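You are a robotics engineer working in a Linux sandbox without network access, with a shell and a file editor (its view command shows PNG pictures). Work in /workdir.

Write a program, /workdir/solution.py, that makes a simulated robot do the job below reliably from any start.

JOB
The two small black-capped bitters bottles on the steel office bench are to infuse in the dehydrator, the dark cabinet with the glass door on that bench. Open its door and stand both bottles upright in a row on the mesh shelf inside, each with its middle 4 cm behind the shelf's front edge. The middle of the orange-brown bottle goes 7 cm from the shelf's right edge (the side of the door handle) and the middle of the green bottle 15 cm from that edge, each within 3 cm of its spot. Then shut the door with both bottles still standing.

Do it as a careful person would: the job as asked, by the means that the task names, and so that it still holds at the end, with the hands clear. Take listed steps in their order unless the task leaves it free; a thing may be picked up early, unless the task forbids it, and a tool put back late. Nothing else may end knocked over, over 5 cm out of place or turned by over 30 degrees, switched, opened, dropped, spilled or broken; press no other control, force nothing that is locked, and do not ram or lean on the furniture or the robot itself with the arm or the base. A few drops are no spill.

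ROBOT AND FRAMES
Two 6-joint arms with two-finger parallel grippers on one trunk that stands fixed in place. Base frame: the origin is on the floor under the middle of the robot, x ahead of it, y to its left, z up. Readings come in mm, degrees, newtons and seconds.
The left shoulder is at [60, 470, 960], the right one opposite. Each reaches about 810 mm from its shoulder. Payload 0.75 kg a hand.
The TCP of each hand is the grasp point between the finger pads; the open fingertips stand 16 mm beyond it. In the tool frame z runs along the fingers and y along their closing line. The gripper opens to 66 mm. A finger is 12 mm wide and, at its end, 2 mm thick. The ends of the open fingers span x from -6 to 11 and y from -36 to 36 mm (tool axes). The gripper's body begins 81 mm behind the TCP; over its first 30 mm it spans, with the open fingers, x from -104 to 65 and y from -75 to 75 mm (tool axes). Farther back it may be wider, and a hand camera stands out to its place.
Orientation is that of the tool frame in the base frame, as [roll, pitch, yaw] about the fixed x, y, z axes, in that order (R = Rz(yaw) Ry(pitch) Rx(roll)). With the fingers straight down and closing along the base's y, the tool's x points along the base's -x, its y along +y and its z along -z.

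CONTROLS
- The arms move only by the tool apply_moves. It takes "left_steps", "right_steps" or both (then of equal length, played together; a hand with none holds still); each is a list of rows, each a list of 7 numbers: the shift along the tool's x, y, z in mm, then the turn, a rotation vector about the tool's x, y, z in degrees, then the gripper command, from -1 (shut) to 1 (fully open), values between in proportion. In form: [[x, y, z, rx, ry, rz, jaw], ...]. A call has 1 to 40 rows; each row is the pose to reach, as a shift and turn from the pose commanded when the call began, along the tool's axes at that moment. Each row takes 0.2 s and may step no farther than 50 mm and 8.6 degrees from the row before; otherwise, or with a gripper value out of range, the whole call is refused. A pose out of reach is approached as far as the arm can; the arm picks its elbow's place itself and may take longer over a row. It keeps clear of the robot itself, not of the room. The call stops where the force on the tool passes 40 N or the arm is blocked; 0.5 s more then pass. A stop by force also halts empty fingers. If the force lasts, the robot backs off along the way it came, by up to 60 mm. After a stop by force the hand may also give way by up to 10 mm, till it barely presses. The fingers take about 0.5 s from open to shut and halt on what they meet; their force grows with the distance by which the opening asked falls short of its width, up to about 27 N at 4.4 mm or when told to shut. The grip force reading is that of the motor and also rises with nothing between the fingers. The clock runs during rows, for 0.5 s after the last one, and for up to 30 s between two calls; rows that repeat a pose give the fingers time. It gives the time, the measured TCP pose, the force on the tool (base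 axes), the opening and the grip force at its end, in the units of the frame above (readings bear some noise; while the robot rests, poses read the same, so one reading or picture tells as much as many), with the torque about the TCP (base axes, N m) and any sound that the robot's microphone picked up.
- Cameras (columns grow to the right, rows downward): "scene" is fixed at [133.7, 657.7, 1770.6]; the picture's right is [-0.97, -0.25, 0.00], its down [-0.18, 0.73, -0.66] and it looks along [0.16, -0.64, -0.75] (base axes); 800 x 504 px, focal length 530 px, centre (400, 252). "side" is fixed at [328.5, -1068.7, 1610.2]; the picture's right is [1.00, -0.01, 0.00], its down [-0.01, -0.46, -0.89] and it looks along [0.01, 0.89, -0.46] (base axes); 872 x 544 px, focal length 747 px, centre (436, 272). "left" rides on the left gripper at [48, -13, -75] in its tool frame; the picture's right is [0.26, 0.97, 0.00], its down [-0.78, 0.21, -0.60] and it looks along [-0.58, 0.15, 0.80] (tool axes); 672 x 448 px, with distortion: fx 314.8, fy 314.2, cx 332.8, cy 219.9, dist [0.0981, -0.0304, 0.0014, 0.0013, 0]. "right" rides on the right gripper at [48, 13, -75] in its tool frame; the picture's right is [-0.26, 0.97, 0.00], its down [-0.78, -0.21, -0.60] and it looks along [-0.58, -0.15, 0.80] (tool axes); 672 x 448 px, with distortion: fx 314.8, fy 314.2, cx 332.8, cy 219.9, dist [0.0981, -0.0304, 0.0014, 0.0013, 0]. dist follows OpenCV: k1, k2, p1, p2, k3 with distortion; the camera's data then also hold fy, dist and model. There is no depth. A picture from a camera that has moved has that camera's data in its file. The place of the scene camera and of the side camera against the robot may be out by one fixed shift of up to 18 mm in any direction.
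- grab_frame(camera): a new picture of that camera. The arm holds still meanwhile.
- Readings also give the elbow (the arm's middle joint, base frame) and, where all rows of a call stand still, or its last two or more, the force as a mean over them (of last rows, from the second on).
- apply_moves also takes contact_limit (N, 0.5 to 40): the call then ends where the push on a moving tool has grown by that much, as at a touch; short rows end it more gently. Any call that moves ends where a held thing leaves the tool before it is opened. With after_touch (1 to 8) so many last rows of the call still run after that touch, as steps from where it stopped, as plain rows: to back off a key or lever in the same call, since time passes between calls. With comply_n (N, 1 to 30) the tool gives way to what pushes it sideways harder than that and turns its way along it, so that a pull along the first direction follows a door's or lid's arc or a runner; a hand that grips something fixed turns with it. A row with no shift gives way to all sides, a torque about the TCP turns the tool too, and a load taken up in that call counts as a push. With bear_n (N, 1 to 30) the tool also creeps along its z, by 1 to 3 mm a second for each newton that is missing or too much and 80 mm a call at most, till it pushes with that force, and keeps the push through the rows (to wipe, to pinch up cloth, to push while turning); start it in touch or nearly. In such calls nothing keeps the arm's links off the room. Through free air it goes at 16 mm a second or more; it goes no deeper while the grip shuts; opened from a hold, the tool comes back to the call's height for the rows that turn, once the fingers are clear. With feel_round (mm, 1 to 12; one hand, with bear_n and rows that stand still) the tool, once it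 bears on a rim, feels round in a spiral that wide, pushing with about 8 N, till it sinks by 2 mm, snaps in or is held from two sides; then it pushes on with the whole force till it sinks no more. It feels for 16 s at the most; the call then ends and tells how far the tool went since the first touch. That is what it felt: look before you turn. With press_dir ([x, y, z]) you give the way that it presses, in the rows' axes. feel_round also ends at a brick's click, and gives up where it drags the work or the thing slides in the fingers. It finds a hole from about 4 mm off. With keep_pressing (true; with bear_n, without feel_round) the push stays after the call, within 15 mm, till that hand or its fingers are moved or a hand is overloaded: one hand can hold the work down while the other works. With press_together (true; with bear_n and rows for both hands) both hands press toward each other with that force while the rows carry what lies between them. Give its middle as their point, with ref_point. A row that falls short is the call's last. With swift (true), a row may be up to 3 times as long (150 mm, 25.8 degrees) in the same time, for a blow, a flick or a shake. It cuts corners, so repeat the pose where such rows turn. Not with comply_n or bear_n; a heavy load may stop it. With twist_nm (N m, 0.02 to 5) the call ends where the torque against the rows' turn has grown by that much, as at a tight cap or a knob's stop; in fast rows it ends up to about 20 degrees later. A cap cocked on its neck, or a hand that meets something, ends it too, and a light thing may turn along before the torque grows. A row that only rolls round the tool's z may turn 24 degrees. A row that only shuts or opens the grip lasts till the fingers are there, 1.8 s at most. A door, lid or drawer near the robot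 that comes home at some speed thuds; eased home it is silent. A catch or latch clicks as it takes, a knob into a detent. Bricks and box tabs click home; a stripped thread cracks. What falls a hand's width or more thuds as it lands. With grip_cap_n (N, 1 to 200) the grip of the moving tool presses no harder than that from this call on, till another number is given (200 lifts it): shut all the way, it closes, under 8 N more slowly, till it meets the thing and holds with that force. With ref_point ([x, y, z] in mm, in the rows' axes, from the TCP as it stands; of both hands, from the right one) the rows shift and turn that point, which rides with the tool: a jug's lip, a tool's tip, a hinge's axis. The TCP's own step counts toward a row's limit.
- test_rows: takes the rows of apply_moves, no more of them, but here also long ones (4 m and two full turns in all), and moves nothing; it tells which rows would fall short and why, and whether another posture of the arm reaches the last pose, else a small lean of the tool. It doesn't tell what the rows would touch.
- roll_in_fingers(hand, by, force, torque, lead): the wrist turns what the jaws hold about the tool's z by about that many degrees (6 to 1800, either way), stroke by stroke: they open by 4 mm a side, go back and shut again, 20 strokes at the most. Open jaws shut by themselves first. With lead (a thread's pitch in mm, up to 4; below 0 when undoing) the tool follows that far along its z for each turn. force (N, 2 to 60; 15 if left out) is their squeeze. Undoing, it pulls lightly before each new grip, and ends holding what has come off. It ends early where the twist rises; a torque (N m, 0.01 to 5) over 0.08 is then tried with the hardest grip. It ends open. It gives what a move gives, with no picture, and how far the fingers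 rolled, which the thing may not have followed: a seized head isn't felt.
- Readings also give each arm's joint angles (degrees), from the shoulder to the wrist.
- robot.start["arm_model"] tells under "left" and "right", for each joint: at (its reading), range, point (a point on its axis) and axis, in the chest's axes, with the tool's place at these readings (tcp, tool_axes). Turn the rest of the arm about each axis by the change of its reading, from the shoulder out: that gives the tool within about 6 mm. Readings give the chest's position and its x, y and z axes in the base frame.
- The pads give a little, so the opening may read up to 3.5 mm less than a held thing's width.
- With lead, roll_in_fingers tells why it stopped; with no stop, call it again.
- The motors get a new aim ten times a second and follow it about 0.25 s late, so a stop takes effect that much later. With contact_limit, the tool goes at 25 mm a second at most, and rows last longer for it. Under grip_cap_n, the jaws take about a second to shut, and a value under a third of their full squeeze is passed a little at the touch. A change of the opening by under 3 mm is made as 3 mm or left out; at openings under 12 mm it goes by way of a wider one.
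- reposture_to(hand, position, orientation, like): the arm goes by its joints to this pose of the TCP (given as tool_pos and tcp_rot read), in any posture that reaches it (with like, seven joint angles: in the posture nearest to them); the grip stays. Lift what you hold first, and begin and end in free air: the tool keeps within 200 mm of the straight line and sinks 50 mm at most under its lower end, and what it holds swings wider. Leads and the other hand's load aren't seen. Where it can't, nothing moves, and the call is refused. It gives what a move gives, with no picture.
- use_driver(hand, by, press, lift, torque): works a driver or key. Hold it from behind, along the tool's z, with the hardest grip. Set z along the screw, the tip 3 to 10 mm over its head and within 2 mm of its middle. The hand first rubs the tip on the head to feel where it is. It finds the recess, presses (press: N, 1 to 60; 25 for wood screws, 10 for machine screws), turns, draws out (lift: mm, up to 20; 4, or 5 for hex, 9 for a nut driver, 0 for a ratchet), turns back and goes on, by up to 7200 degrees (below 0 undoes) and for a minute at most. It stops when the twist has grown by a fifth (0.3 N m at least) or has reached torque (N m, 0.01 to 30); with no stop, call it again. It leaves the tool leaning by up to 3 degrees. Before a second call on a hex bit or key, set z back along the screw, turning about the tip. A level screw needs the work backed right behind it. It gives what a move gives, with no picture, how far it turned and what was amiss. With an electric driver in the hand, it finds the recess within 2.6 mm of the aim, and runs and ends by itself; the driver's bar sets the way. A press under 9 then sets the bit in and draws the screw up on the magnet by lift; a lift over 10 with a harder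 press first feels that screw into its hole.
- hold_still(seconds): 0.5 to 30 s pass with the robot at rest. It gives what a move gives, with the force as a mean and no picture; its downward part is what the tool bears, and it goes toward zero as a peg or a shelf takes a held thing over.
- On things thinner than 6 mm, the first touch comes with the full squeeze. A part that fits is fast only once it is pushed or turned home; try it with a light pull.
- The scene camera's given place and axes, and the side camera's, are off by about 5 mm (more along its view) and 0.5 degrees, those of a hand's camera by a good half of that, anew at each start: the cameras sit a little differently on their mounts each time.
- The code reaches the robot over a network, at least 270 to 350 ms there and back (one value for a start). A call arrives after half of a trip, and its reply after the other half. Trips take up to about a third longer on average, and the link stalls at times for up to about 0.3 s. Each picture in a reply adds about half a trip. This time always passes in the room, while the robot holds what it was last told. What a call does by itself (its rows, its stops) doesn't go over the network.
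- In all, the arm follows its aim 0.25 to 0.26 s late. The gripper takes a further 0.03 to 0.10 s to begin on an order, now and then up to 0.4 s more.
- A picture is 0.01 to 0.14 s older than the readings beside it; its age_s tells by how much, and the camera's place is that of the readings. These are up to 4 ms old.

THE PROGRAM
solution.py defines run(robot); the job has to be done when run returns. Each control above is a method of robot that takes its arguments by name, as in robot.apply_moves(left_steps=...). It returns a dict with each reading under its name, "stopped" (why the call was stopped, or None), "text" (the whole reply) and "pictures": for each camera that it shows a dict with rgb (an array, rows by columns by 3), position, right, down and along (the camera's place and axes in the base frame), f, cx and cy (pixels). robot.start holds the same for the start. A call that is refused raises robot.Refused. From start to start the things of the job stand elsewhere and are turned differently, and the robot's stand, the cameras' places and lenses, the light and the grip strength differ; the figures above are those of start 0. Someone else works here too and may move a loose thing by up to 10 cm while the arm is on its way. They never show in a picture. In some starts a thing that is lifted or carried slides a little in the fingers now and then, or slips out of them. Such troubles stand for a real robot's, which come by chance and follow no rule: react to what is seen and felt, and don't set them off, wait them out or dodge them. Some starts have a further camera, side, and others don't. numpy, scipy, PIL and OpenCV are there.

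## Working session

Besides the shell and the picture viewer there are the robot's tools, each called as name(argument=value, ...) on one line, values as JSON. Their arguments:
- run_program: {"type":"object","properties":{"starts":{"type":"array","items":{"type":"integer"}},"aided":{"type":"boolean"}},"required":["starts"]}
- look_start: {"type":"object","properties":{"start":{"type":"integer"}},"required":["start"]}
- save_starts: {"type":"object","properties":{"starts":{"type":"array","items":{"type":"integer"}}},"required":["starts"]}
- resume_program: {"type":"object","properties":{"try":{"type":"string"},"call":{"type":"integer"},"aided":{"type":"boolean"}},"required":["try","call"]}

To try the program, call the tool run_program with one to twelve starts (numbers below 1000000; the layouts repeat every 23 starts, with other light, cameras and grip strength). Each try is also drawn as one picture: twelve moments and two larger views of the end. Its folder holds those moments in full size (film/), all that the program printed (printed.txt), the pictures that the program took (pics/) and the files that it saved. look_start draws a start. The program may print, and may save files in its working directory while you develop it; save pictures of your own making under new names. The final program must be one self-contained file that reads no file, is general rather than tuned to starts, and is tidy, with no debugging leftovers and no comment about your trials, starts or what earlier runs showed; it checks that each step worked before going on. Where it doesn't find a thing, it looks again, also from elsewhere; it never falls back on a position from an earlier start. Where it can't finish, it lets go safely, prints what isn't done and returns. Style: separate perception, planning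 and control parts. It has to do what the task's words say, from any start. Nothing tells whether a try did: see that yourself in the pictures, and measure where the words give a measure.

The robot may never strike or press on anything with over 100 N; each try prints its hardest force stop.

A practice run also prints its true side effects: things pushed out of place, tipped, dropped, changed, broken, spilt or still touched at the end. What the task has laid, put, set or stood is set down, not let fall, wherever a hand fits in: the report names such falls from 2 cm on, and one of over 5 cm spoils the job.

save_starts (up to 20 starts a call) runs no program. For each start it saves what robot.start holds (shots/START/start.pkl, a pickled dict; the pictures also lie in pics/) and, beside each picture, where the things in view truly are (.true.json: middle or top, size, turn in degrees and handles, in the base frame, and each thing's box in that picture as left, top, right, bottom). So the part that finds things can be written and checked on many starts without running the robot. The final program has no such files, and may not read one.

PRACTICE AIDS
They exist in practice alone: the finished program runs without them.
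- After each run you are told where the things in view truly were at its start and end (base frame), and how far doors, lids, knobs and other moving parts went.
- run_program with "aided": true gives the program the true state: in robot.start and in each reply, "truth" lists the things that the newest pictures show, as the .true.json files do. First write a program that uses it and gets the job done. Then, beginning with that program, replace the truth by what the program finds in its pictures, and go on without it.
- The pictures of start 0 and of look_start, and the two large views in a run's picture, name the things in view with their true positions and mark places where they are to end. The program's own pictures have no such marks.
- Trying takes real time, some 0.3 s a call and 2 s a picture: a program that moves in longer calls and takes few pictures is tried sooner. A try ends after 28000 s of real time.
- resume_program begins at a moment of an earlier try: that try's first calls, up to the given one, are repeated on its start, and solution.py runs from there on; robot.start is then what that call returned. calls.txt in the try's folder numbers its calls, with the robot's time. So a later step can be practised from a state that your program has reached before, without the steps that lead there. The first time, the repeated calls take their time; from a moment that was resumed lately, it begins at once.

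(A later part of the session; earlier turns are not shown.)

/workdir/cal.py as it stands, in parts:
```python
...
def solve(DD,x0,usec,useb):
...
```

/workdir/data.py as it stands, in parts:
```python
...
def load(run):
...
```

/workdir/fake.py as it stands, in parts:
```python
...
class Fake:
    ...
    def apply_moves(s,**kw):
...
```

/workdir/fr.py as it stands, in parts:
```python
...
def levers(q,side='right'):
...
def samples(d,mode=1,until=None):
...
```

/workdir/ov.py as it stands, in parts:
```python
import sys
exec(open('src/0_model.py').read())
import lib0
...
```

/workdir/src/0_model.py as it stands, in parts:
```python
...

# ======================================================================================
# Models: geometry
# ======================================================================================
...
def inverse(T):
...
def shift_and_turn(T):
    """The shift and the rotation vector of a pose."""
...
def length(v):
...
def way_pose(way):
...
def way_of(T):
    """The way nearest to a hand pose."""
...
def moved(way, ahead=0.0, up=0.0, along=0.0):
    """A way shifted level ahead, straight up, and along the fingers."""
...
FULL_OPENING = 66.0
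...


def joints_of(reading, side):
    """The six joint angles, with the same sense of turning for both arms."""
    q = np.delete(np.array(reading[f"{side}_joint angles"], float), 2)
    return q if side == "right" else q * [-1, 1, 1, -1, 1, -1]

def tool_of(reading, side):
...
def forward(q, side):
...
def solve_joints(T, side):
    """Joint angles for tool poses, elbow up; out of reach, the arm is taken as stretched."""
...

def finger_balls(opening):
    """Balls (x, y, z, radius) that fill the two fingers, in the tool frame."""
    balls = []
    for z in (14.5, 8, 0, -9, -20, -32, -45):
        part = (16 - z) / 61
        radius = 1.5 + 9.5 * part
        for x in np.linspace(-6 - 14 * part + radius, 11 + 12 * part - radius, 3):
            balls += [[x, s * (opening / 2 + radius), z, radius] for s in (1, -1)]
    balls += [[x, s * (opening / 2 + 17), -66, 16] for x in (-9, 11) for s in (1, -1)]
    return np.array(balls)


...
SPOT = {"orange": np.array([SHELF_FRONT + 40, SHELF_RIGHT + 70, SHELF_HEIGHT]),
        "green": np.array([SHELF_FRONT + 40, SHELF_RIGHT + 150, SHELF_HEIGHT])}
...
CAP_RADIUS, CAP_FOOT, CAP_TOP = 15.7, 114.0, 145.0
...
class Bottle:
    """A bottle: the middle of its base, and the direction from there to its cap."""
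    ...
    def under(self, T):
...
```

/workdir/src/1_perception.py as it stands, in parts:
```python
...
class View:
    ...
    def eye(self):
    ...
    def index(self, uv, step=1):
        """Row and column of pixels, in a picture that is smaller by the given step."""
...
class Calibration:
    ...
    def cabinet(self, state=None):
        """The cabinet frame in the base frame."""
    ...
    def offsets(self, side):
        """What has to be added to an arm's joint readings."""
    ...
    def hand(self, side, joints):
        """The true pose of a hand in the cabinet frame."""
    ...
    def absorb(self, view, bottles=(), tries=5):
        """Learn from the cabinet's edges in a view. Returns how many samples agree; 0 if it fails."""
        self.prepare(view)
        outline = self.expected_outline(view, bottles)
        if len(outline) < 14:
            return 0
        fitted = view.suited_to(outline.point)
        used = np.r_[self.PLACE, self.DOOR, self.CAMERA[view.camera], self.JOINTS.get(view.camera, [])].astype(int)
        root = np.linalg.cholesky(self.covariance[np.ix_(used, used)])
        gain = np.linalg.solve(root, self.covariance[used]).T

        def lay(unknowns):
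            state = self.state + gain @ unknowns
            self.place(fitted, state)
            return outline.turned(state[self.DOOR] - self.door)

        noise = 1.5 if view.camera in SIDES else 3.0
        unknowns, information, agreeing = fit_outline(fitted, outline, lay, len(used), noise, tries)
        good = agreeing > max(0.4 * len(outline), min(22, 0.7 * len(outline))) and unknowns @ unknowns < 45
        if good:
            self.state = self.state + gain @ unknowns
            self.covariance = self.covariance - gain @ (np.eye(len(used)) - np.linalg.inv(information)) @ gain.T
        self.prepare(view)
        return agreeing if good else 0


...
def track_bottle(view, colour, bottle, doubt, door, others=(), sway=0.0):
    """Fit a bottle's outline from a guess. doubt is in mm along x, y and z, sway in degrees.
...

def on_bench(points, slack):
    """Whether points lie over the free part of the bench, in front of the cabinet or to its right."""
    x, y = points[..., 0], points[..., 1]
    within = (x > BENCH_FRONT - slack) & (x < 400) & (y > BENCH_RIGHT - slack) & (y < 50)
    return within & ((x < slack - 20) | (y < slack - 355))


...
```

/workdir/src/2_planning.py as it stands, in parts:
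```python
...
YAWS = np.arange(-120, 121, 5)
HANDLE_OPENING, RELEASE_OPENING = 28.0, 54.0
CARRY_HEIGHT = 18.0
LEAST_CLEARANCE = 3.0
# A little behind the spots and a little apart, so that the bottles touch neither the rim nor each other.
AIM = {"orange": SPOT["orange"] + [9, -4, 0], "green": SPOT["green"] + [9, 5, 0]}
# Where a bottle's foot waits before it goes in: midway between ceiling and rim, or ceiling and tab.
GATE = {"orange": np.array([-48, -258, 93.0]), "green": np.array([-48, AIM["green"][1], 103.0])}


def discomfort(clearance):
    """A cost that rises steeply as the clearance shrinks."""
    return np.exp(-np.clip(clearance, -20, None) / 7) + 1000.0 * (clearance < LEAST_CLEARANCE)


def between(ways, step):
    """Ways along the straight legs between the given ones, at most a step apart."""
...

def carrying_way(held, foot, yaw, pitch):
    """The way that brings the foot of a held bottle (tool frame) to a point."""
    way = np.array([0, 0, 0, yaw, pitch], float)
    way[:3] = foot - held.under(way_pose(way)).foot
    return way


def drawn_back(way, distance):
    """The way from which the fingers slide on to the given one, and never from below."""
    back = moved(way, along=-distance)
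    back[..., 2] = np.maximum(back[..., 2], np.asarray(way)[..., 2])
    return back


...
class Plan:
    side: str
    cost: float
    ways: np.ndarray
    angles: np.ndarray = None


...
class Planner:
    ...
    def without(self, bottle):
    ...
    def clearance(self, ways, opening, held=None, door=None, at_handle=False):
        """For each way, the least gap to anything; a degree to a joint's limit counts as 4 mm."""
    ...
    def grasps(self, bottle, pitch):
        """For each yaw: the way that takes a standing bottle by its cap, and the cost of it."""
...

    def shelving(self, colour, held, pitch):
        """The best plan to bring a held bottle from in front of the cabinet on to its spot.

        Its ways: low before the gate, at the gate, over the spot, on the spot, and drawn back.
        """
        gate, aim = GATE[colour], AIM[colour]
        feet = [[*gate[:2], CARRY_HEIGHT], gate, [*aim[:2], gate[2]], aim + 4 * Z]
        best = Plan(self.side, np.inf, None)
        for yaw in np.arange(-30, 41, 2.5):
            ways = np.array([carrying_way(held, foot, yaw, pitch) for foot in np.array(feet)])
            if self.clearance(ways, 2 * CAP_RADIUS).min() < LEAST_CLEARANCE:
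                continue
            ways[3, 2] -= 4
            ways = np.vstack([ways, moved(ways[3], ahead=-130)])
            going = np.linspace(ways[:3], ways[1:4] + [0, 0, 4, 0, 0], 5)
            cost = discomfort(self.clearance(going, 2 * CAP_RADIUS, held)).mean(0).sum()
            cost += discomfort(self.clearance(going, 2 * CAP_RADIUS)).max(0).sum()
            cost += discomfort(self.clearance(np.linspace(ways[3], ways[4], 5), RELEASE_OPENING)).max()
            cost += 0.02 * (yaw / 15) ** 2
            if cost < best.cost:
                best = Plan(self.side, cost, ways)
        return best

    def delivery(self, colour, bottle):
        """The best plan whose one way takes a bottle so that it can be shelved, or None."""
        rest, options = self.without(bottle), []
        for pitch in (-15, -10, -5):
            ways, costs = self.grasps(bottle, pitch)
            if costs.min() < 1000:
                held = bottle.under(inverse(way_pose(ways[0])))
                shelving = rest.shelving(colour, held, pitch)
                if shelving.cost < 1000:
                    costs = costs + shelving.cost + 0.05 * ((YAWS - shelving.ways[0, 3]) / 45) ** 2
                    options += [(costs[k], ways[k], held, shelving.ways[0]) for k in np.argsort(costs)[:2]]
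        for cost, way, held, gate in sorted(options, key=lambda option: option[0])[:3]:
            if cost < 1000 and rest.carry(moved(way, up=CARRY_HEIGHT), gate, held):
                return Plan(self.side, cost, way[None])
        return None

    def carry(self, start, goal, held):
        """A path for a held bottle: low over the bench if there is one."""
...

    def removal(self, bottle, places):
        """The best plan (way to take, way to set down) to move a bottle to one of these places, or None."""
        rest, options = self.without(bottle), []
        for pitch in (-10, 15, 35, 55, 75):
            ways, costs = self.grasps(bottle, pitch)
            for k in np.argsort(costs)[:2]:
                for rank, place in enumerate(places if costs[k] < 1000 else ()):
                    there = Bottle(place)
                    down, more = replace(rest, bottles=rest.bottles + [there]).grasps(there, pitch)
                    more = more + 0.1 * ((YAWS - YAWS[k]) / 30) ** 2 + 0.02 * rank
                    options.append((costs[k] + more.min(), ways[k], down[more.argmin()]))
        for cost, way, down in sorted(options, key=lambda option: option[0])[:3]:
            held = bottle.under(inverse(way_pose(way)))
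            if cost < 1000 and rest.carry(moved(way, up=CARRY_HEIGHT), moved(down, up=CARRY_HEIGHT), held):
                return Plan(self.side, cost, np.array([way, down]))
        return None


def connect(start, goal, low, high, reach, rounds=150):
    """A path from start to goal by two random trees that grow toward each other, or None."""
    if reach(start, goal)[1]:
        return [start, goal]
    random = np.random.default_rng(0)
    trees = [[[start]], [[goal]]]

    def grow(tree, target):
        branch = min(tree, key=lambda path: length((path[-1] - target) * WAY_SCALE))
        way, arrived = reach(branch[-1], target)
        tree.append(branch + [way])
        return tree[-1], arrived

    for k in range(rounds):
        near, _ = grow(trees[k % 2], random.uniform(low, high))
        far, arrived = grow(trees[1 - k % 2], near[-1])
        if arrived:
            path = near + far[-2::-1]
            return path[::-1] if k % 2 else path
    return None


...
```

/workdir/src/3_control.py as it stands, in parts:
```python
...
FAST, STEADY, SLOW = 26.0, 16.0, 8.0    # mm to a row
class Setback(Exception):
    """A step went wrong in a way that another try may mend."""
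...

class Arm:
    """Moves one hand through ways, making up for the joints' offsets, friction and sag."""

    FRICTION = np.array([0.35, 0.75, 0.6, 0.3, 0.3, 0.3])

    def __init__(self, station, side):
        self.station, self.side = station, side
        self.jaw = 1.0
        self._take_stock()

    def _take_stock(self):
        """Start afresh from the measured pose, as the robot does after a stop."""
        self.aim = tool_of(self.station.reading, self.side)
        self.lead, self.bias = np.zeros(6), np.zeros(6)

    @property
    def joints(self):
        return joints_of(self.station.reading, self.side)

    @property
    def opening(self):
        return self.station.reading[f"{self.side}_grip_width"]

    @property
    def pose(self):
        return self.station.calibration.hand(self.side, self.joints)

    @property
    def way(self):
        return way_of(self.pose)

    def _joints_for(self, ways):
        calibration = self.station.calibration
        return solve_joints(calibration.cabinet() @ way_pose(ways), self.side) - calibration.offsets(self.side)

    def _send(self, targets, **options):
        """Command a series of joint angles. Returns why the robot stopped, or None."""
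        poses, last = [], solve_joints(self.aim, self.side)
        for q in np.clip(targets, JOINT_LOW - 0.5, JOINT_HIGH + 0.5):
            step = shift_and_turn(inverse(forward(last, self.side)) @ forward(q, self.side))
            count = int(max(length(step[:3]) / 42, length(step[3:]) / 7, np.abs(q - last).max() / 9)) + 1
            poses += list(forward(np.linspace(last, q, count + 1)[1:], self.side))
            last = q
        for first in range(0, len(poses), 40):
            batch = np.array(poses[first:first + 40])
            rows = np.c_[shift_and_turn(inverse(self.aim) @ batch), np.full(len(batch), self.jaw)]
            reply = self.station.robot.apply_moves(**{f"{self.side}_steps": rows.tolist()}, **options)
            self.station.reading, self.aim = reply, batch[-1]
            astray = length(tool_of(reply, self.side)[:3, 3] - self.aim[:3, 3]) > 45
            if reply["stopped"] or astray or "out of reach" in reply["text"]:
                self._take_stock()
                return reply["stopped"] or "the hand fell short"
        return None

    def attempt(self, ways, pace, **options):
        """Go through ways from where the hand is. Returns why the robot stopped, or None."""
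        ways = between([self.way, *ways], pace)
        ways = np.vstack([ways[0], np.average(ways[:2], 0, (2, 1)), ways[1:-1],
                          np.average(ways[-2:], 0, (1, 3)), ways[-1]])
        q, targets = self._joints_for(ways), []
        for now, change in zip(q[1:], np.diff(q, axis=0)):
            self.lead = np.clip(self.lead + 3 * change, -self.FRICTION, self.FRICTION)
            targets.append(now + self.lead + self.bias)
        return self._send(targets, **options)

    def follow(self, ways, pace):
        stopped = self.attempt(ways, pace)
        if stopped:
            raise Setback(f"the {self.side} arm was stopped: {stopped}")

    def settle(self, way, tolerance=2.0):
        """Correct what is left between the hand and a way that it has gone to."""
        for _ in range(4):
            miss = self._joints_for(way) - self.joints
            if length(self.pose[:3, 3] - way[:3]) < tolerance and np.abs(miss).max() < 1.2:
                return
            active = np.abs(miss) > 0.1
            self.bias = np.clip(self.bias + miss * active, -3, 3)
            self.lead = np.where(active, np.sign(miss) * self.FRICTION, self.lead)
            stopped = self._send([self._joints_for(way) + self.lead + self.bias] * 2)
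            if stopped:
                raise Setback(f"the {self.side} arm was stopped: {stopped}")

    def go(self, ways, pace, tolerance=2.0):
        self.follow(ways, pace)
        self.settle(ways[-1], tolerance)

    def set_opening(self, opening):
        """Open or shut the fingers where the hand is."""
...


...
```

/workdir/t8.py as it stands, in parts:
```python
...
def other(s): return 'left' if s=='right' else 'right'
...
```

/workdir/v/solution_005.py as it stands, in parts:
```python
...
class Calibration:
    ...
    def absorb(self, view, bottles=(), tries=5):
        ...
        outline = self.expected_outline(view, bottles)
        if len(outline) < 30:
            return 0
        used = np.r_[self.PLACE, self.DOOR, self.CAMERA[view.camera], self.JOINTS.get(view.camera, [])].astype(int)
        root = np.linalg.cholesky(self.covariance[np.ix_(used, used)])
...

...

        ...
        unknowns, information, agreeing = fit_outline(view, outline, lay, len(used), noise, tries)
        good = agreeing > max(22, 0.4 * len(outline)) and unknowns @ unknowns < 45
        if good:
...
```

View /workdir/v/a.png

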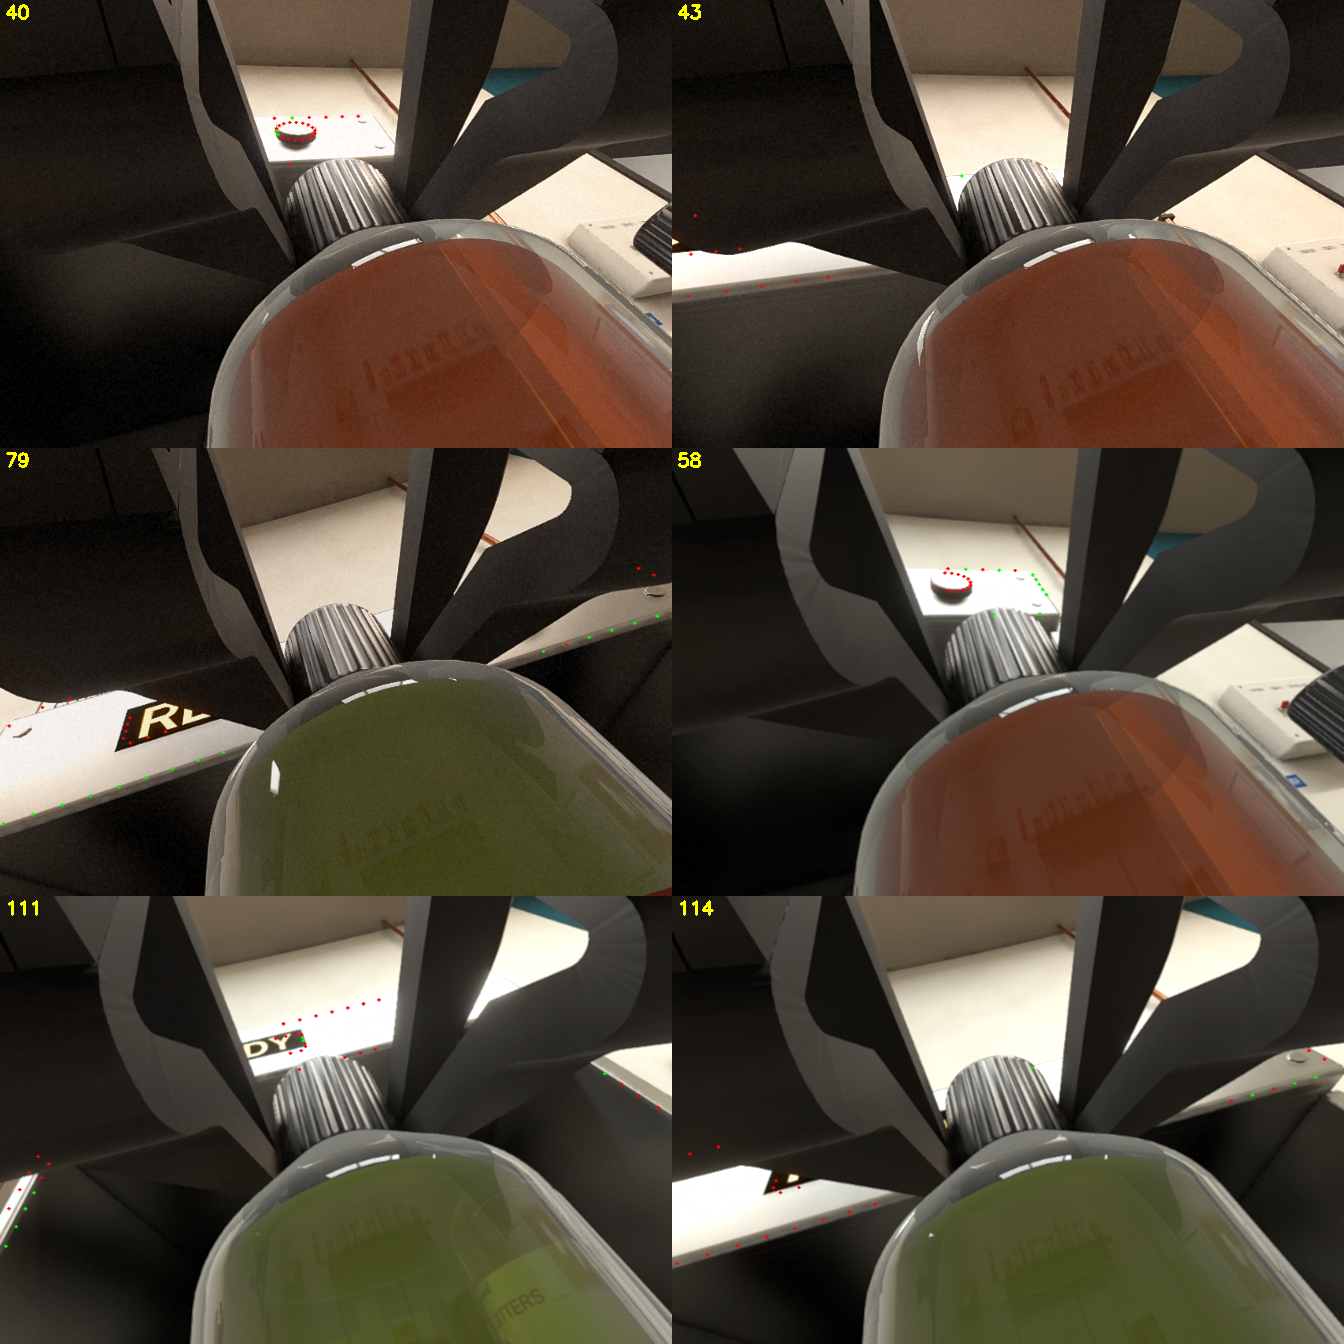

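```bash
cd /workdir && python - <<'EOF'
p='src/1_perception.py';s=open(p).read()
s=s.replace('''        if len(outline) < 14:
            return 0
        fitted''','''        if len(outline) < 30:
            return 0
        fitted''')
s=s.replace("good = agreeing > max(0.4 * len(outline), min(22, 0.7 * len(outline))) and","good = agreeing > max(22, 0.4 * len(outline)) and")
s=s.replace('''def on_bench(points''','''def track_standing(view, colour, bottle, door, others):
    """A standing bottle as a view shows it near where it is expected, or None."""
    for doubt in (5, 2):
        bottle, share = track_bottle(view, colour, bottle, [doubt, doubt, 1.2], door, others)
    return bottle if share > 0.5 else None


def track_held(view, colour, bottle):
    """A bottle in the fingers as the hand's camera shows it, or None. It counts as tilted only if it clearly is."""
    best, least = None, 0.45
    for sway in (0, 9):
        seen = bottle
        for part in (1, 0.4, 0.2):
            seen, share = track_bottle(view, colour, seen, part * np.array([4, 4, 7]), None, sway=part * sway)
        if share > least:
            best, least = seen, share + 0.1
    return best


def on_bench(points''')
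open(p,'w').write(s)

p='src/0_model.py';s=open(p).read()
s=s.replace('''def finger_balls(opening):''','''def joint_lag(q, side, loaded):
    """How far the joints hang behind their commands by weight, and how much more friction holds them back."""
    steps = 0.5 * np.eye(6)
    rise = (forward(q[..., None, :] + steps, side) - forward(q[..., None, :] - steps, side))[..., 2, 3]
    sag = (SAG + loaded * LOAD_SAG) * rise
    return sag, FRICTION + FRICTION_RISE * np.abs(sag)


def finger_balls(opening):''')
s=s.replace('''174, 125, 174])
''','''174, 125, 174])
# Sag in degrees for each mm that a degree of the joint lifts the hand; friction in degrees, and its rise with the sag.
SAG = np.array([0, 0.175, 0.07, 0.07, 0.04, 0])
LOAD_SAG = np.array([0, 0.07, 0.03, 0.2, 0.12, 0])
FRICTION = np.array([0.15, 0.15, 0.4, 0.22, 0.15, 0.07])
FRICTION_RISE = np.array([0, 0.5, 0.1, 0, 0, 0])
''')
open(p,'w').write(s)

p='src/2_planning.py';s=open(p).read()
old=s[s.index("# A little behind the spots"):s.index("def discomfort")]
s=s.replace(old,'''# A little behind the spots and a little apart, so that the bottles touch neither the rim nor each other.
AIM = {"orange": SPOT["orange"] + [11, -2, 0], "green": SPOT["green"] + [11, 3, 0]}
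# Where (y, z) a bottle's foot may enter: beside the shelf's tab, or with less room to spare over it.
WIDE_GATE, NARROW_GATE = (-256, 96), (AIM["green"][1], 104)
GATES = {"orange": [WIDE_GATE], "green": [WIDE_GATE, NARROW_GATE]}


''')
old=s[s.index("def carrying_way"):s.index("def drawn_back")]
s=s.replace(old,'''def carrying_way(held, foot, yaw):
    """The way that has a held bottle (tool frame) upright, with its foot at a point."""
    way = np.array([0, 0, 0, yaw, np.degrees(np.arctan2(-held.axis[2], -held.axis[0]))])
    way[:3] = foot - held.under(way_pose(way)).foot
    return way


def passage(gate, aim):
    """Places of a bottle's foot: low before a gate, raised, on the threshold, inside, over its aim, and on it."""
    y, z = gate
    return np.array([[-62, y, CARRY_HEIGHT], [-62, y, z], [-36, y, z], [aim[0], y, z], [*aim[:2], z], aim])


''')
s=s.replace('''    ways: np.ndarray
    angles: np.ndarray = None
''','''    ways: np.ndarray            # of the hand
    angles: np.ndarray = None   # of the door
    feet: np.ndarray = None     # of the bottle
''')
old=s[s.index("    def shelving("):s.index("    def delivery(")]
s=s.replace(old,'''    def shelving(self, colour, held):
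        """The best plan to bring a held bottle from in front of the cabinet on to its spot, or None."""
        options = []
        for gate in GATES[colour]:
            feet = passage(gate, AIM[colour])
            for yaw in np.arange(-30, 41, 2.5):
                ways = np.array([carrying_way(held, foot, yaw) for foot in feet])
                if self.clearance(ways, 2 * CAP_RADIUS).min() < LEAST_CLEARANCE:
                    continue
                going = np.linspace(ways[:-1], ways[1:], 5)
                leaving = np.linspace(ways[-1], moved(ways[-1], ahead=-WITHDRAWAL), 5)
                cost = (discomfort(self.clearance(going, 2 * CAP_RADIUS, held)).max(0).sum()
                        + discomfort(self.clearance(going, 2 * CAP_RADIUS)).max(0).sum()
                        + discomfort(self.clearance(leaving, RELEASE_OPENING)).max() + 0.02 * (yaw / 15) ** 2)
                if cost < 1000:
                    options.append(Plan(self.side, cost, ways, feet=feet))
        return min(options, key=lambda plan: plan.cost, default=None)

''')
s=s.replace('''                shelving = rest.shelving(colour, held, pitch)
                if shelving.cost < 1000:
''','''                shelving = rest.shelving(colour, held)
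                if shelving:
''')
s=s.replace("CARRY_HEIGHT = 18.0\n","CARRY_HEIGHT, WITHDRAWAL = 18.0, 130.0\n")
old=s[s.index("    def removal("):s.index("def connect(")]
s=s.replace(old,'''    def removal(self, bottle, places):
        """The best plan (way to take, way to set down) to move a bottle to one of these places, or None."""
        rest, options = self.without(bottle), []
        for pitch in (-10, 15, 35, 55, 75):
            ways, costs = self.grasps(bottle, pitch)
            for k in np.argsort(costs)[:2]:
                for rank, place in enumerate(places if costs[k] < 1000 else ()):
                    there = Bottle(place)
                    down, more = replace(rest, bottles=rest.bottles + [there]).grasps(there, pitch)
                    more = more + 0.1 * ((YAWS - YAWS[k]) / 30) ** 2 + 0.02 * rank
                    ends = np.array([ways[k], down[more.argmin()]])
                    options.append(Plan(self.side, costs[k] + more.min(), ends, feet=np.array([bottle.foot, place])))
        for plan in sorted(options, key=lambda plan: plan.cost)[:3]:
            held = bottle.under(inverse(way_pose(plan.ways[0])))
            if plan.cost < 1000 and rest.carry(*moved(plan.ways, up=CARRY_HEIGHT), held):
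                return plan
        return None


''')
open(p,'w').write(s)

p='src/3_control.py';s=open(p).read()
old=s[s.index("class Arm:"):s.index("# ======================================================================================\n# Control: the job")]
s=s.replace(old,'''class Arm:
    """Moves one hand through ways, making up for the joints' offsets, friction and sag."""

    def __init__(self, station, side):
        self.station, self.side = station, side
        self.jaw, self.loaded = 1.0, False
        self._take_stock()

    def _take_stock(self):
        """Start afresh from the measured pose, as the robot does after a stop."""
        self.aim = tool_of(self.station.reading, self.side)     # the pose that is commanded
        self.drag = np.zeros(6)                                 # -1 to 1: the friction taken up in each joint

    @property
    def joints(self):
        return joints_of(self.station.reading, self.side)

    @property
    def opening(self):
        return self.station.reading[f"{self.side}_grip_width"]

    @property
    def pose(self):
        return self.station.calibration.hand(self.side, self.joints)

    @property
    def way(self):
        return way_of(self.pose)

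    def _joints_for(self, ways):
        calibration = self.station.calibration
        return solve_joints(calibration.cabinet() @ way_pose(ways), self.side) - calibration.offsets(self.side)

    def _send(self, targets):
        """Command a series of joint angles. Returns why the robot stopped, or None."""
        poses, last = [], solve_joints(self.aim, self.side)
        for q in np.clip(targets, JOINT_LOW - 1, JOINT_HIGH + 1):
            step = shift_and_turn(inverse(forward(last, self.side)) @ forward(q, self.side))
            count = int(max(length(step[:3]) / 42, length(step[3:]) / 7, np.abs(q - last).max() / 9)) + 1
            poses += list(forward(np.linspace(last, q, count + 1)[1:], self.side))
            last = q
        for first in range(0, len(poses), 40):
            batch = np.array(poses[first:first + 40])
            rows = np.c_[shift_and_turn(inverse(self.aim) @ batch), np.full(len(batch), self.jaw)]
            reply = self.station.robot.apply_moves(**{f"{self.side}_steps": rows.tolist()})
            self.station.reading, self.aim = reply, batch[-1]
            if reply["stopped"] or length(tool_of(reply, self.side)[:3, 3] - self.aim[:3, 3]) > 70:
                self._take_stock()
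                return reply["stopped"] or "the hand fell short"
        return None

    def attempt(self, ways, pace, in_touch=False):
        """Go through ways from where the hand is. Returns why the robot stopped, or None."""
        ways = between([self.way, *ways], pace)
        ways = np.vstack([np.average(ways[:2], 0, (2, 1)), ways[1:-1], np.average(ways[-2:], 0, (1, 3)), ways[-1]])
        q, drags = self._joints_for(ways), []
        sag, friction = joint_lag(q, self.side, self.loaded)
        for change in np.diff([self.joints, *q], axis=0):
            self.drag = np.clip(self.drag + change / 0.15 * (np.abs(change) > 0.03), -1, 1)
            drags.append(self.drag)
        stopped = self._send(q + sag + friction * drags)
        if not stopped and not in_touch:
            miss = np.clip(q[-1] - self.joints, -2.5, 2.5)
            self.aim = forward(solve_joints(self.aim, self.side) - 0.6 * miss, self.side)
        return stopped

    def follow(self, ways, pace):
        stopped = self.attempt(ways, pace)
        if stopped:
            raise Setback(f"the {self.side} arm was stopped: {stopped}")

    def go(self, ways, pace, tolerance=3.0):
        """Go through ways, and correct what is left between the hand and the last one."""
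        self.follow(ways, pace)
        for _ in range(4):
            miss = length(self.pose[:3, 3] - ways[-1][:3])
            if miss < tolerance:
                return
            self.follow(ways[-1:], SLOW)
        if miss > 15:
            raise Setback(f"the {self.side} hand does not get where it should")

    def relax(self):
        """Command the pose that the hand is in, so that it presses on nothing and bears nothing."""
        self.loaded, self.drag = False, np.zeros(6)
        self._send([self.joints + joint_lag(self.joints, self.side, False)[0]])

    def set_opening(self, opening):
        """Open or shut the fingers where the hand is."""
        self.jaw = 2 * opening / FULL_OPENING - 1
        rows = [[0, 0, 0, 0, 0, 0, self.jaw]] * 3
        self.station.reading = self.station.robot.apply_moves(**{f"{self.side}_steps": rows})
        if self.station.reading["stopped"]:
            self._take_stock()


''')
open(p,'w').write(s)
EOF
cat > fr3.py <<'EOF'
from fr import *
S=[s for d in ('005_start0','005_start3') for s in samples(d) if s[4]==0]
for k in (0,3):
    dirs=np.zeros(6);last=None
    for tag,qs,q,*_ in pickle.load(open(f'runs/006_start{k}/id.pkl','rb'))['moves']:
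        for x in qs:
            if last is not None: dirs=np.clip(dirs+(x-last)/np.array([.4,1.6,.8,.5,.4,.3]),-1,1)
            last=x
        if qs[-1][2]>40: S.append((qs[-1],qs[-1]-q,dirs.copy(),0,0,len(qs),0))
np.set_printoptions(precision=3)
for j in range(6):
    L=np.array([levers(s[0])[1,j]*500/57.3 for s in S]);D=np.array([s[2][j] for s in S]);H=np.array([s[3] for s in S]);y=np.array([s[1][j] for s in S]);ok=np.abs(D)>.95
    A=np.c_[np.ones(len(S)),L,H*L,D,D*np.abs(L)];w=np.linalg.solve(A[ok].T@A[ok]+.1*np.eye(5),A[ok].T@y[ok]);print(j+1,w,(A@w-y)[ok].std())
EOF
python fr3.py
```

```text
1 [-0.174  0.     0.     0.154  0.   ] 0.21636987967381865
2 [ 1.079  0.194  0.066 -0.153  0.156] 0.1582592558453027
3 [ 0.231  0.073 -0.057  0.39   0.006] 0.24534256116283445
4 [ 0.569  0.234  0.217  0.341 -0.037] 0.2300930312078909
5 [-0.131  0.033  0.14   0.325 -0.059] 0.2280501368708344
6 [-0.036  0.     0.     0.066  0.   ] 0.2962481821807217
```

```bash
cd /workdir && wc -l src/*.py && cat src/0_model.py
```

```text
  295 src/0_model.py
  684 src/1_perception.py
  321 src/2_planning.py
  511 src/3_control.py
   72 src/9_debug.py
 1883 total
"""Stand the two bitters bottles on the dehydrator's shelf and shut its door.

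The parts, in order: models (geometry, robot, dehydrator, bottle), perception,
planning, control, and the job itself. Lengths are in mm and angles in degrees.

Most of the work is done in the cabinet frame: its origin is the foot of the door's
hinge on the bench top, x points into the cabinet, y to the left and z up.
A "way" is a hand pose in that frame: [x, y, z, yaw, pitch], pitch positive downward.
"""
from copy import copy, deepcopy
from dataclasses import dataclass, field, replace

import cv2
import numpy as np
from scipy.ndimage import map_coordinates
from scipy.spatial.transform import Rotation

# ======================================================================================
# Models: geometry
# ======================================================================================

X, Y, Z = np.eye(3)


def rot(axis, angle):
    """Rotation matrices about the axis 0, 1 or 2, for any array of angles."""
    angle = np.radians(angle)
    i, j = (axis + 1) % 3, (axis + 2) % 3
    R = np.zeros(np.shape(angle) + (3, 3))
    R[..., axis, axis] = 1
    R[..., i, i] = R[..., j, j] = np.cos(angle)
    R[..., j, i] = np.sin(angle)
    R[..., i, j] = -np.sin(angle)
    return R


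def pose(R, p):
    T = np.zeros(np.broadcast_shapes(np.shape(R)[:-2], np.shape(p)[:-1]) + (4, 4))
    T[..., :3, :3], T[..., :3, 3], T[..., 3, 3] = R, p, 1
    return T


def inverse(T):
    R = np.swapaxes(T[..., :3, :3], -1, -2)
    return pose(R, -(R @ T[..., :3, 3:])[..., 0])


def transform(T, points):
    """Points (n, 3) under one pose or under each of many."""
    return points @ np.swapaxes(T[..., :3, :3], -1, -2) + T[..., None, :3, 3]


def nudge(six):
    """The pose that a shift and a rotation vector stand for."""
    return pose(Rotation.from_rotvec(six[3:], degrees=True).as_matrix(), six[:3])


def shift_and_turn(T):
    """The shift and the rotation vector of a pose."""
    turn = Rotation.from_matrix(T[..., :3, :3]).as_rotvec(degrees=True)
    return np.concatenate([T[..., :3, 3], turn], -1)


def length(v):
    return np.sqrt((v * v).sum(-1))


def unit(v):
    return v / np.maximum(length(v), 1e-9)[..., None]


def ramp(value, low, high):
    return np.clip((value - low) / (high - low), 0, 1)


def grid(*axes):
    """All combinations of the given values, one to a row."""
    return np.stack(np.meshgrid(*axes, indexing="ij"), -1).reshape(-1, len(axes)).astype(float)


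def way_pose(way):
    way = np.asarray(way, float)
    return pose(rot(2, way[..., 3]) @ rot(1, 90 + way[..., 4]), way[..., :3])


def way_of(T):
    """The way nearest to a hand pose."""
    yaw = np.degrees(np.arctan2(-T[0, 1], T[1, 1]))
    ahead = rot(2, -yaw) @ T[:3, 2]
    return np.array([*T[:3, 3], yaw, np.degrees(np.arctan2(-ahead[2], ahead[0]))])


def moved(way, ahead=0.0, up=0.0, along=0.0):
    """A way shifted level ahead, straight up, and along the fingers."""
    way = np.array(way, float)
    way[..., :3] += ahead * rot(2, way[..., 3])[..., 0] + up * Z + along * way_pose(way)[..., :3, 2]
    return way


# ======================================================================================
# Models: robot
# ======================================================================================

SIDES = ("right", "left")
SHOULDER = {"right": np.array([60.0, -470, 960]), "left": np.array([60.0, 470, 960])}
UPPER_ARM = np.array([59.55, 0, 300])
FOREARM = 300.0
HAND = 199.75
FULL_OPENING = 66.0
JOINT_LOW = np.array([-105.0, -100, 20, -174, 10, -174])
JOINT_HIGH = np.array([105.0, 69, 166, 174, 125, 174])
# Sag in degrees for each mm that a degree of the joint lifts the hand; friction in degrees, and its rise with the sag.
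SAG = np.array([0, 0.175, 0.07, 0.07, 0.04, 0])
LOAD_SAG = np.array([0, 0.07, 0.03, 0.2, 0.12, 0])
FRICTION = np.array([0.15, 0.15, 0.4, 0.22, 0.15, 0.07])
FRICTION_RISE = np.array([0, 0.5, 0.1, 0, 0, 0])


def joints_of(reading, side):
    """The six joint angles, with the same sense of turning for both arms."""
    q = np.delete(np.array(reading[f"{side}_joint angles"], float), 2)
    return q if side == "right" else q * [-1, 1, 1, -1, 1, -1]


def tool_of(reading, side):
    R = Rotation.from_euler("xyz", reading[f"{side}_tcp_rot"], degrees=True).as_matrix()
    return pose(R, reading[f"{side}_tool_pos"])


def links(q, side):
    """The poses of upper arm, forearm and tool in the base frame."""
    upper = rot(2, q[..., 0]) @ rot(1, q[..., 1])
    fore = upper @ rot(1, q[..., 2]) @ rot(2, q[..., 3])
    tool = fore @ rot(1, q[..., 4]) @ rot(2, q[..., 5])
    elbow = SHOULDER[side] + upper @ UPPER_ARM
    tip = elbow + FOREARM * fore[..., 2] + HAND * tool[..., 2]
    return pose(upper, SHOULDER[side]), pose(fore, elbow), pose(tool, tip)


def forward(q, side):
    return links(q, side)[2]


def solve_joints(T, side):
    """Joint angles for tool poses, elbow up; out of reach, the arm is taken as stretched."""
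    wrist = T[..., :3, 3] - HAND * T[..., :3, 2] - SHOULDER[side]
    upper, kink = length(UPPER_ARM), np.arctan2(UPPER_ARM[0], UPPER_ARM[2])
    bend = np.arccos(np.clip((length(wrist) ** 2 - upper ** 2 - FOREARM ** 2) / (2 * upper * FOREARM), -1, 1))
    lean = np.arctan2(length(wrist[..., :2]), wrist[..., 2])
    lean = lean - np.arctan2(FOREARM * np.sin(bend), upper + FOREARM * np.cos(bend))
    arm = np.degrees([np.arctan2(wrist[..., 1], wrist[..., 0]), lean - kink, bend + kink])
    M = np.swapaxes(rot(2, arm[0]) @ rot(1, arm[1] + arm[2]), -1, -2) @ T[..., :3, :3]
    hand = np.degrees([np.arctan2(M[..., 1, 2], M[..., 0, 2]), np.arccos(np.clip(M[..., 2, 2], -1, 1)),
                       np.arctan2(M[..., 2, 1], -M[..., 2, 0])])
    return np.stack([*arm, *hand], -1)


def joint_lag(q, side, loaded):
    """How far the joints hang behind their commands by weight, and how much more friction holds them back."""
    steps = 0.5 * np.eye(6)
    rise = (forward(q[..., None, :] + steps, side) - forward(q[..., None, :] - steps, side))[..., 2, 3]
    sag = (SAG + loaded * LOAD_SAG) * rise
    return sag, FRICTION + FRICTION_RISE * np.abs(sag)


def finger_balls(opening):
    """Balls (x, y, z, radius) that fill the two fingers, in the tool frame."""
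    balls = []
    for z in (14.5, 8, 0, -9, -20, -32, -45):
        part = (16 - z) / 61
        radius = 1.5 + 9.5 * part
        for x in np.linspace(-6 - 14 * part + radius, 11 + 12 * part - radius, 3):
            balls += [[x, s * (opening / 2 + radius), z, radius] for s in (1, -1)]
    balls += [[x, s * (opening / 2 + 17), -66, 16] for x in (-9, 11) for s in (1, -1)]
    return np.array(balls)


def hand_balls(side, opening):
    """Fingers, rail, motor, bracket and camera, in the tool frame."""
    camera_y = 13 if side == "right" else -13
    body = [[x, y, -96, 15] for x in (-10, 10) for y in (-62, -40, -14, 14, 40, 62)]
    body += [[0, 0, z, r] for z, r in ((-125, 34), (-160, 34), (-200, 42))]
    body += [[-84, 0, -116, 25], [-84, 0, -138, 25], [-52, 0, -130, 25]]
    body += [[34, camera_y, -95, 10], [53, camera_y, -84, 15]]
    return np.vstack([finger_balls(opening), body])


UPPER_BALLS = np.array([[0, 0, z, 28] for z in (110, 155, 200, 245)] + [[0, 0, 290, 36]], float)
FORE_BALLS = np.array([[0, 0, z, r] for z, r in ((0, 44), (45, 42), (90, 30), (130, 28), (170, 28),
                                                 (205, 36), (250, 40))], float)


def arm_balls(q, side, opening):
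    """Centres (base frame) and radii of balls that cover an arm."""
    parts = (UPPER_BALLS, FORE_BALLS, hand_balls(side, opening))
    centres = [transform(T, balls[:, :3]) for T, balls in zip(links(q, side), parts)]
    return np.concatenate(centres, -2), np.concatenate([balls[:, 3] for balls in parts])


# ======================================================================================
# Models: dehydrator and bottles
# ======================================================================================

BENCH_HEIGHT = 900.0
BENCH_FRONT, BENCH_RIGHT = -185.0, -465.0
MIDDLE = -166.0
SHELF_HEIGHT, SHELF_FRONT, SHELF_RIGHT = 64.0, 25.0, -316.0
RIM_TOP, TAB_TOP, CEILING = 73.0, 91.5, 260.0
DOOR_WIDTH = 334.0
HANDLE, HANDLE_RADIUS = np.array([-34.0, -306, 0]), 5.2

# Boxes are given as [lowest corner, highest corner].
CABINET_BOXES = np.array([
    [[1, -335.4, CEILING], [410, 3.4, 329]],            # hood with the control panel
    [[12, -335, 0], [410, -326, CEILING]],              # right wall
    [[12, -6, 0], [410, 3, CEILING]],                   # left wall
    [[12, -335, 0], [410, 3, 31]],                      # floor
    [[335, -335, 0], [410, 3, CEILING]],                # back wall
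    [[15, -205.5, 61], [29, -126.5, TAB_TOP]],          # the shelf's pull tab
    [[26.8, -311, 60], [31, -21, RIM_TOP]],             # its front rim
    [[26.8, -316, 60], [325, -307, RIM_TOP]],           # its right rim
], float)
KEEP_OUT_BOXES = np.array([
    [[-7, -280, 281], [1, -252, 309]],                  # the DRY key
    [[-130, 30, 0], [500, 1500, 220]],                  # the things left of the cabinet
    [[480, -2000, 0], [600, 2000, 1000]],               # the wall behind it
], float)
DOOR_BOX = np.array([[0, -DOOR_WIDTH, 12], [8, 2.5, 258]], float)
HANDLE_BOXES = np.array([
    [[-39, -311, 85], [-29, -301, 188]],
    [[-34, -311, 180], [0, -301, 190]],
    [[-34, -311, 80], [0, -301, 90]],
], float)

COLOURS = ("orange", "green")
SPOT = {"orange": np.array([SHELF_FRONT + 40, SHELF_RIGHT + 70, SHELF_HEIGHT]),
        "green": np.array([SHELF_FRONT + 40, SHELF_RIGHT + 150, SHELF_HEIGHT])}
SPOT_TOLERANCE = 30.0
BODY_RADIUS, SHOULDER_FOOT = 34.0, 92.0
CAP_RADIUS, CAP_FOOT, CAP_TOP = 15.7, 114.0, 145.0


def door_pose(angle):
    return pose(rot(2, -np.asarray(angle, float)), np.zeros(3))


def box_distance(points, box):
    beyond = np.maximum(box[0] - points, points - box[1])
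    return length(np.maximum(beyond, 0)) + np.minimum(beyond.max(-1), 0)


@dataclass
class Bottle:
    """A bottle: the middle of its base, and the direction from there to its cap."""
    foot: np.ndarray
    axis: np.ndarray = field(default_factory=Z.copy)

    @property
    def upright(self):
        return self.axis[2] > 0.95

    @property
    def on_shelf(self):
        return self.foot[0] > SHELF_FRONT and -326 < self.foot[1] < -6 and self.foot[2] > SHELF_HEIGHT - 15

    def at(self, height):
        return self.foot + np.multiply.outer(height, self.axis)

    def under(self, T):
        return Bottle(transform(T, self.foot[None])[0], T[:3, :3] @ self.axis)

    def ring(self, height, radius, count):
        first = unit(np.cross(self.axis, X if abs(self.axis[0]) < 0.7 else Y))
        turn = np.linspace(0, 2 * np.pi, count, endpoint=False)[:, None]
        return self.at(height) + radius * (np.cos(turn) * first + np.sin(turn) * np.cross(self.axis, first))

    def balls(self):
        """Balls (x, y, z, radius) that fill the bottle."""
        core = np.c_[self.at(np.array([34.0, 56, 78, 116, 129])), [BODY_RADIUS] * 3 + [CAP_RADIUS] * 2]
        base = np.c_[self.ring(4, BODY_RADIUS - 4, 16), np.full(16, 4)]
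        top = np.c_[self.ring(CAP_TOP - 3, CAP_RADIUS - 3, 6), np.full(6, 3)]
        return np.vstack([core, base, top])

    def distance(self, points):
        height = (points - self.foot) @ self.axis
        radial = length(points - self.at(height))

        def drum(radius, low, high):
            out = np.stack([radial - radius, np.maximum(low - height, height - high)], -1)
            return length(np.maximum(out, 0)) + np.minimum(out.max(-1), 0)

        slope = unit(np.array([CAP_FOOT - SHOULDER_FOOT, BODY_RADIUS - CAP_RADIUS]))
        shoulder = (radial - BODY_RADIUS) * slope[0] + (height - SHOULDER_FOOT) * slope[1]
        body = np.maximum(drum(BODY_RADIUS, 0, CAP_FOOT), shoulder)
        return np.minimum(body, drum(CAP_RADIUS, CAP_FOOT, CAP_TOP))
```

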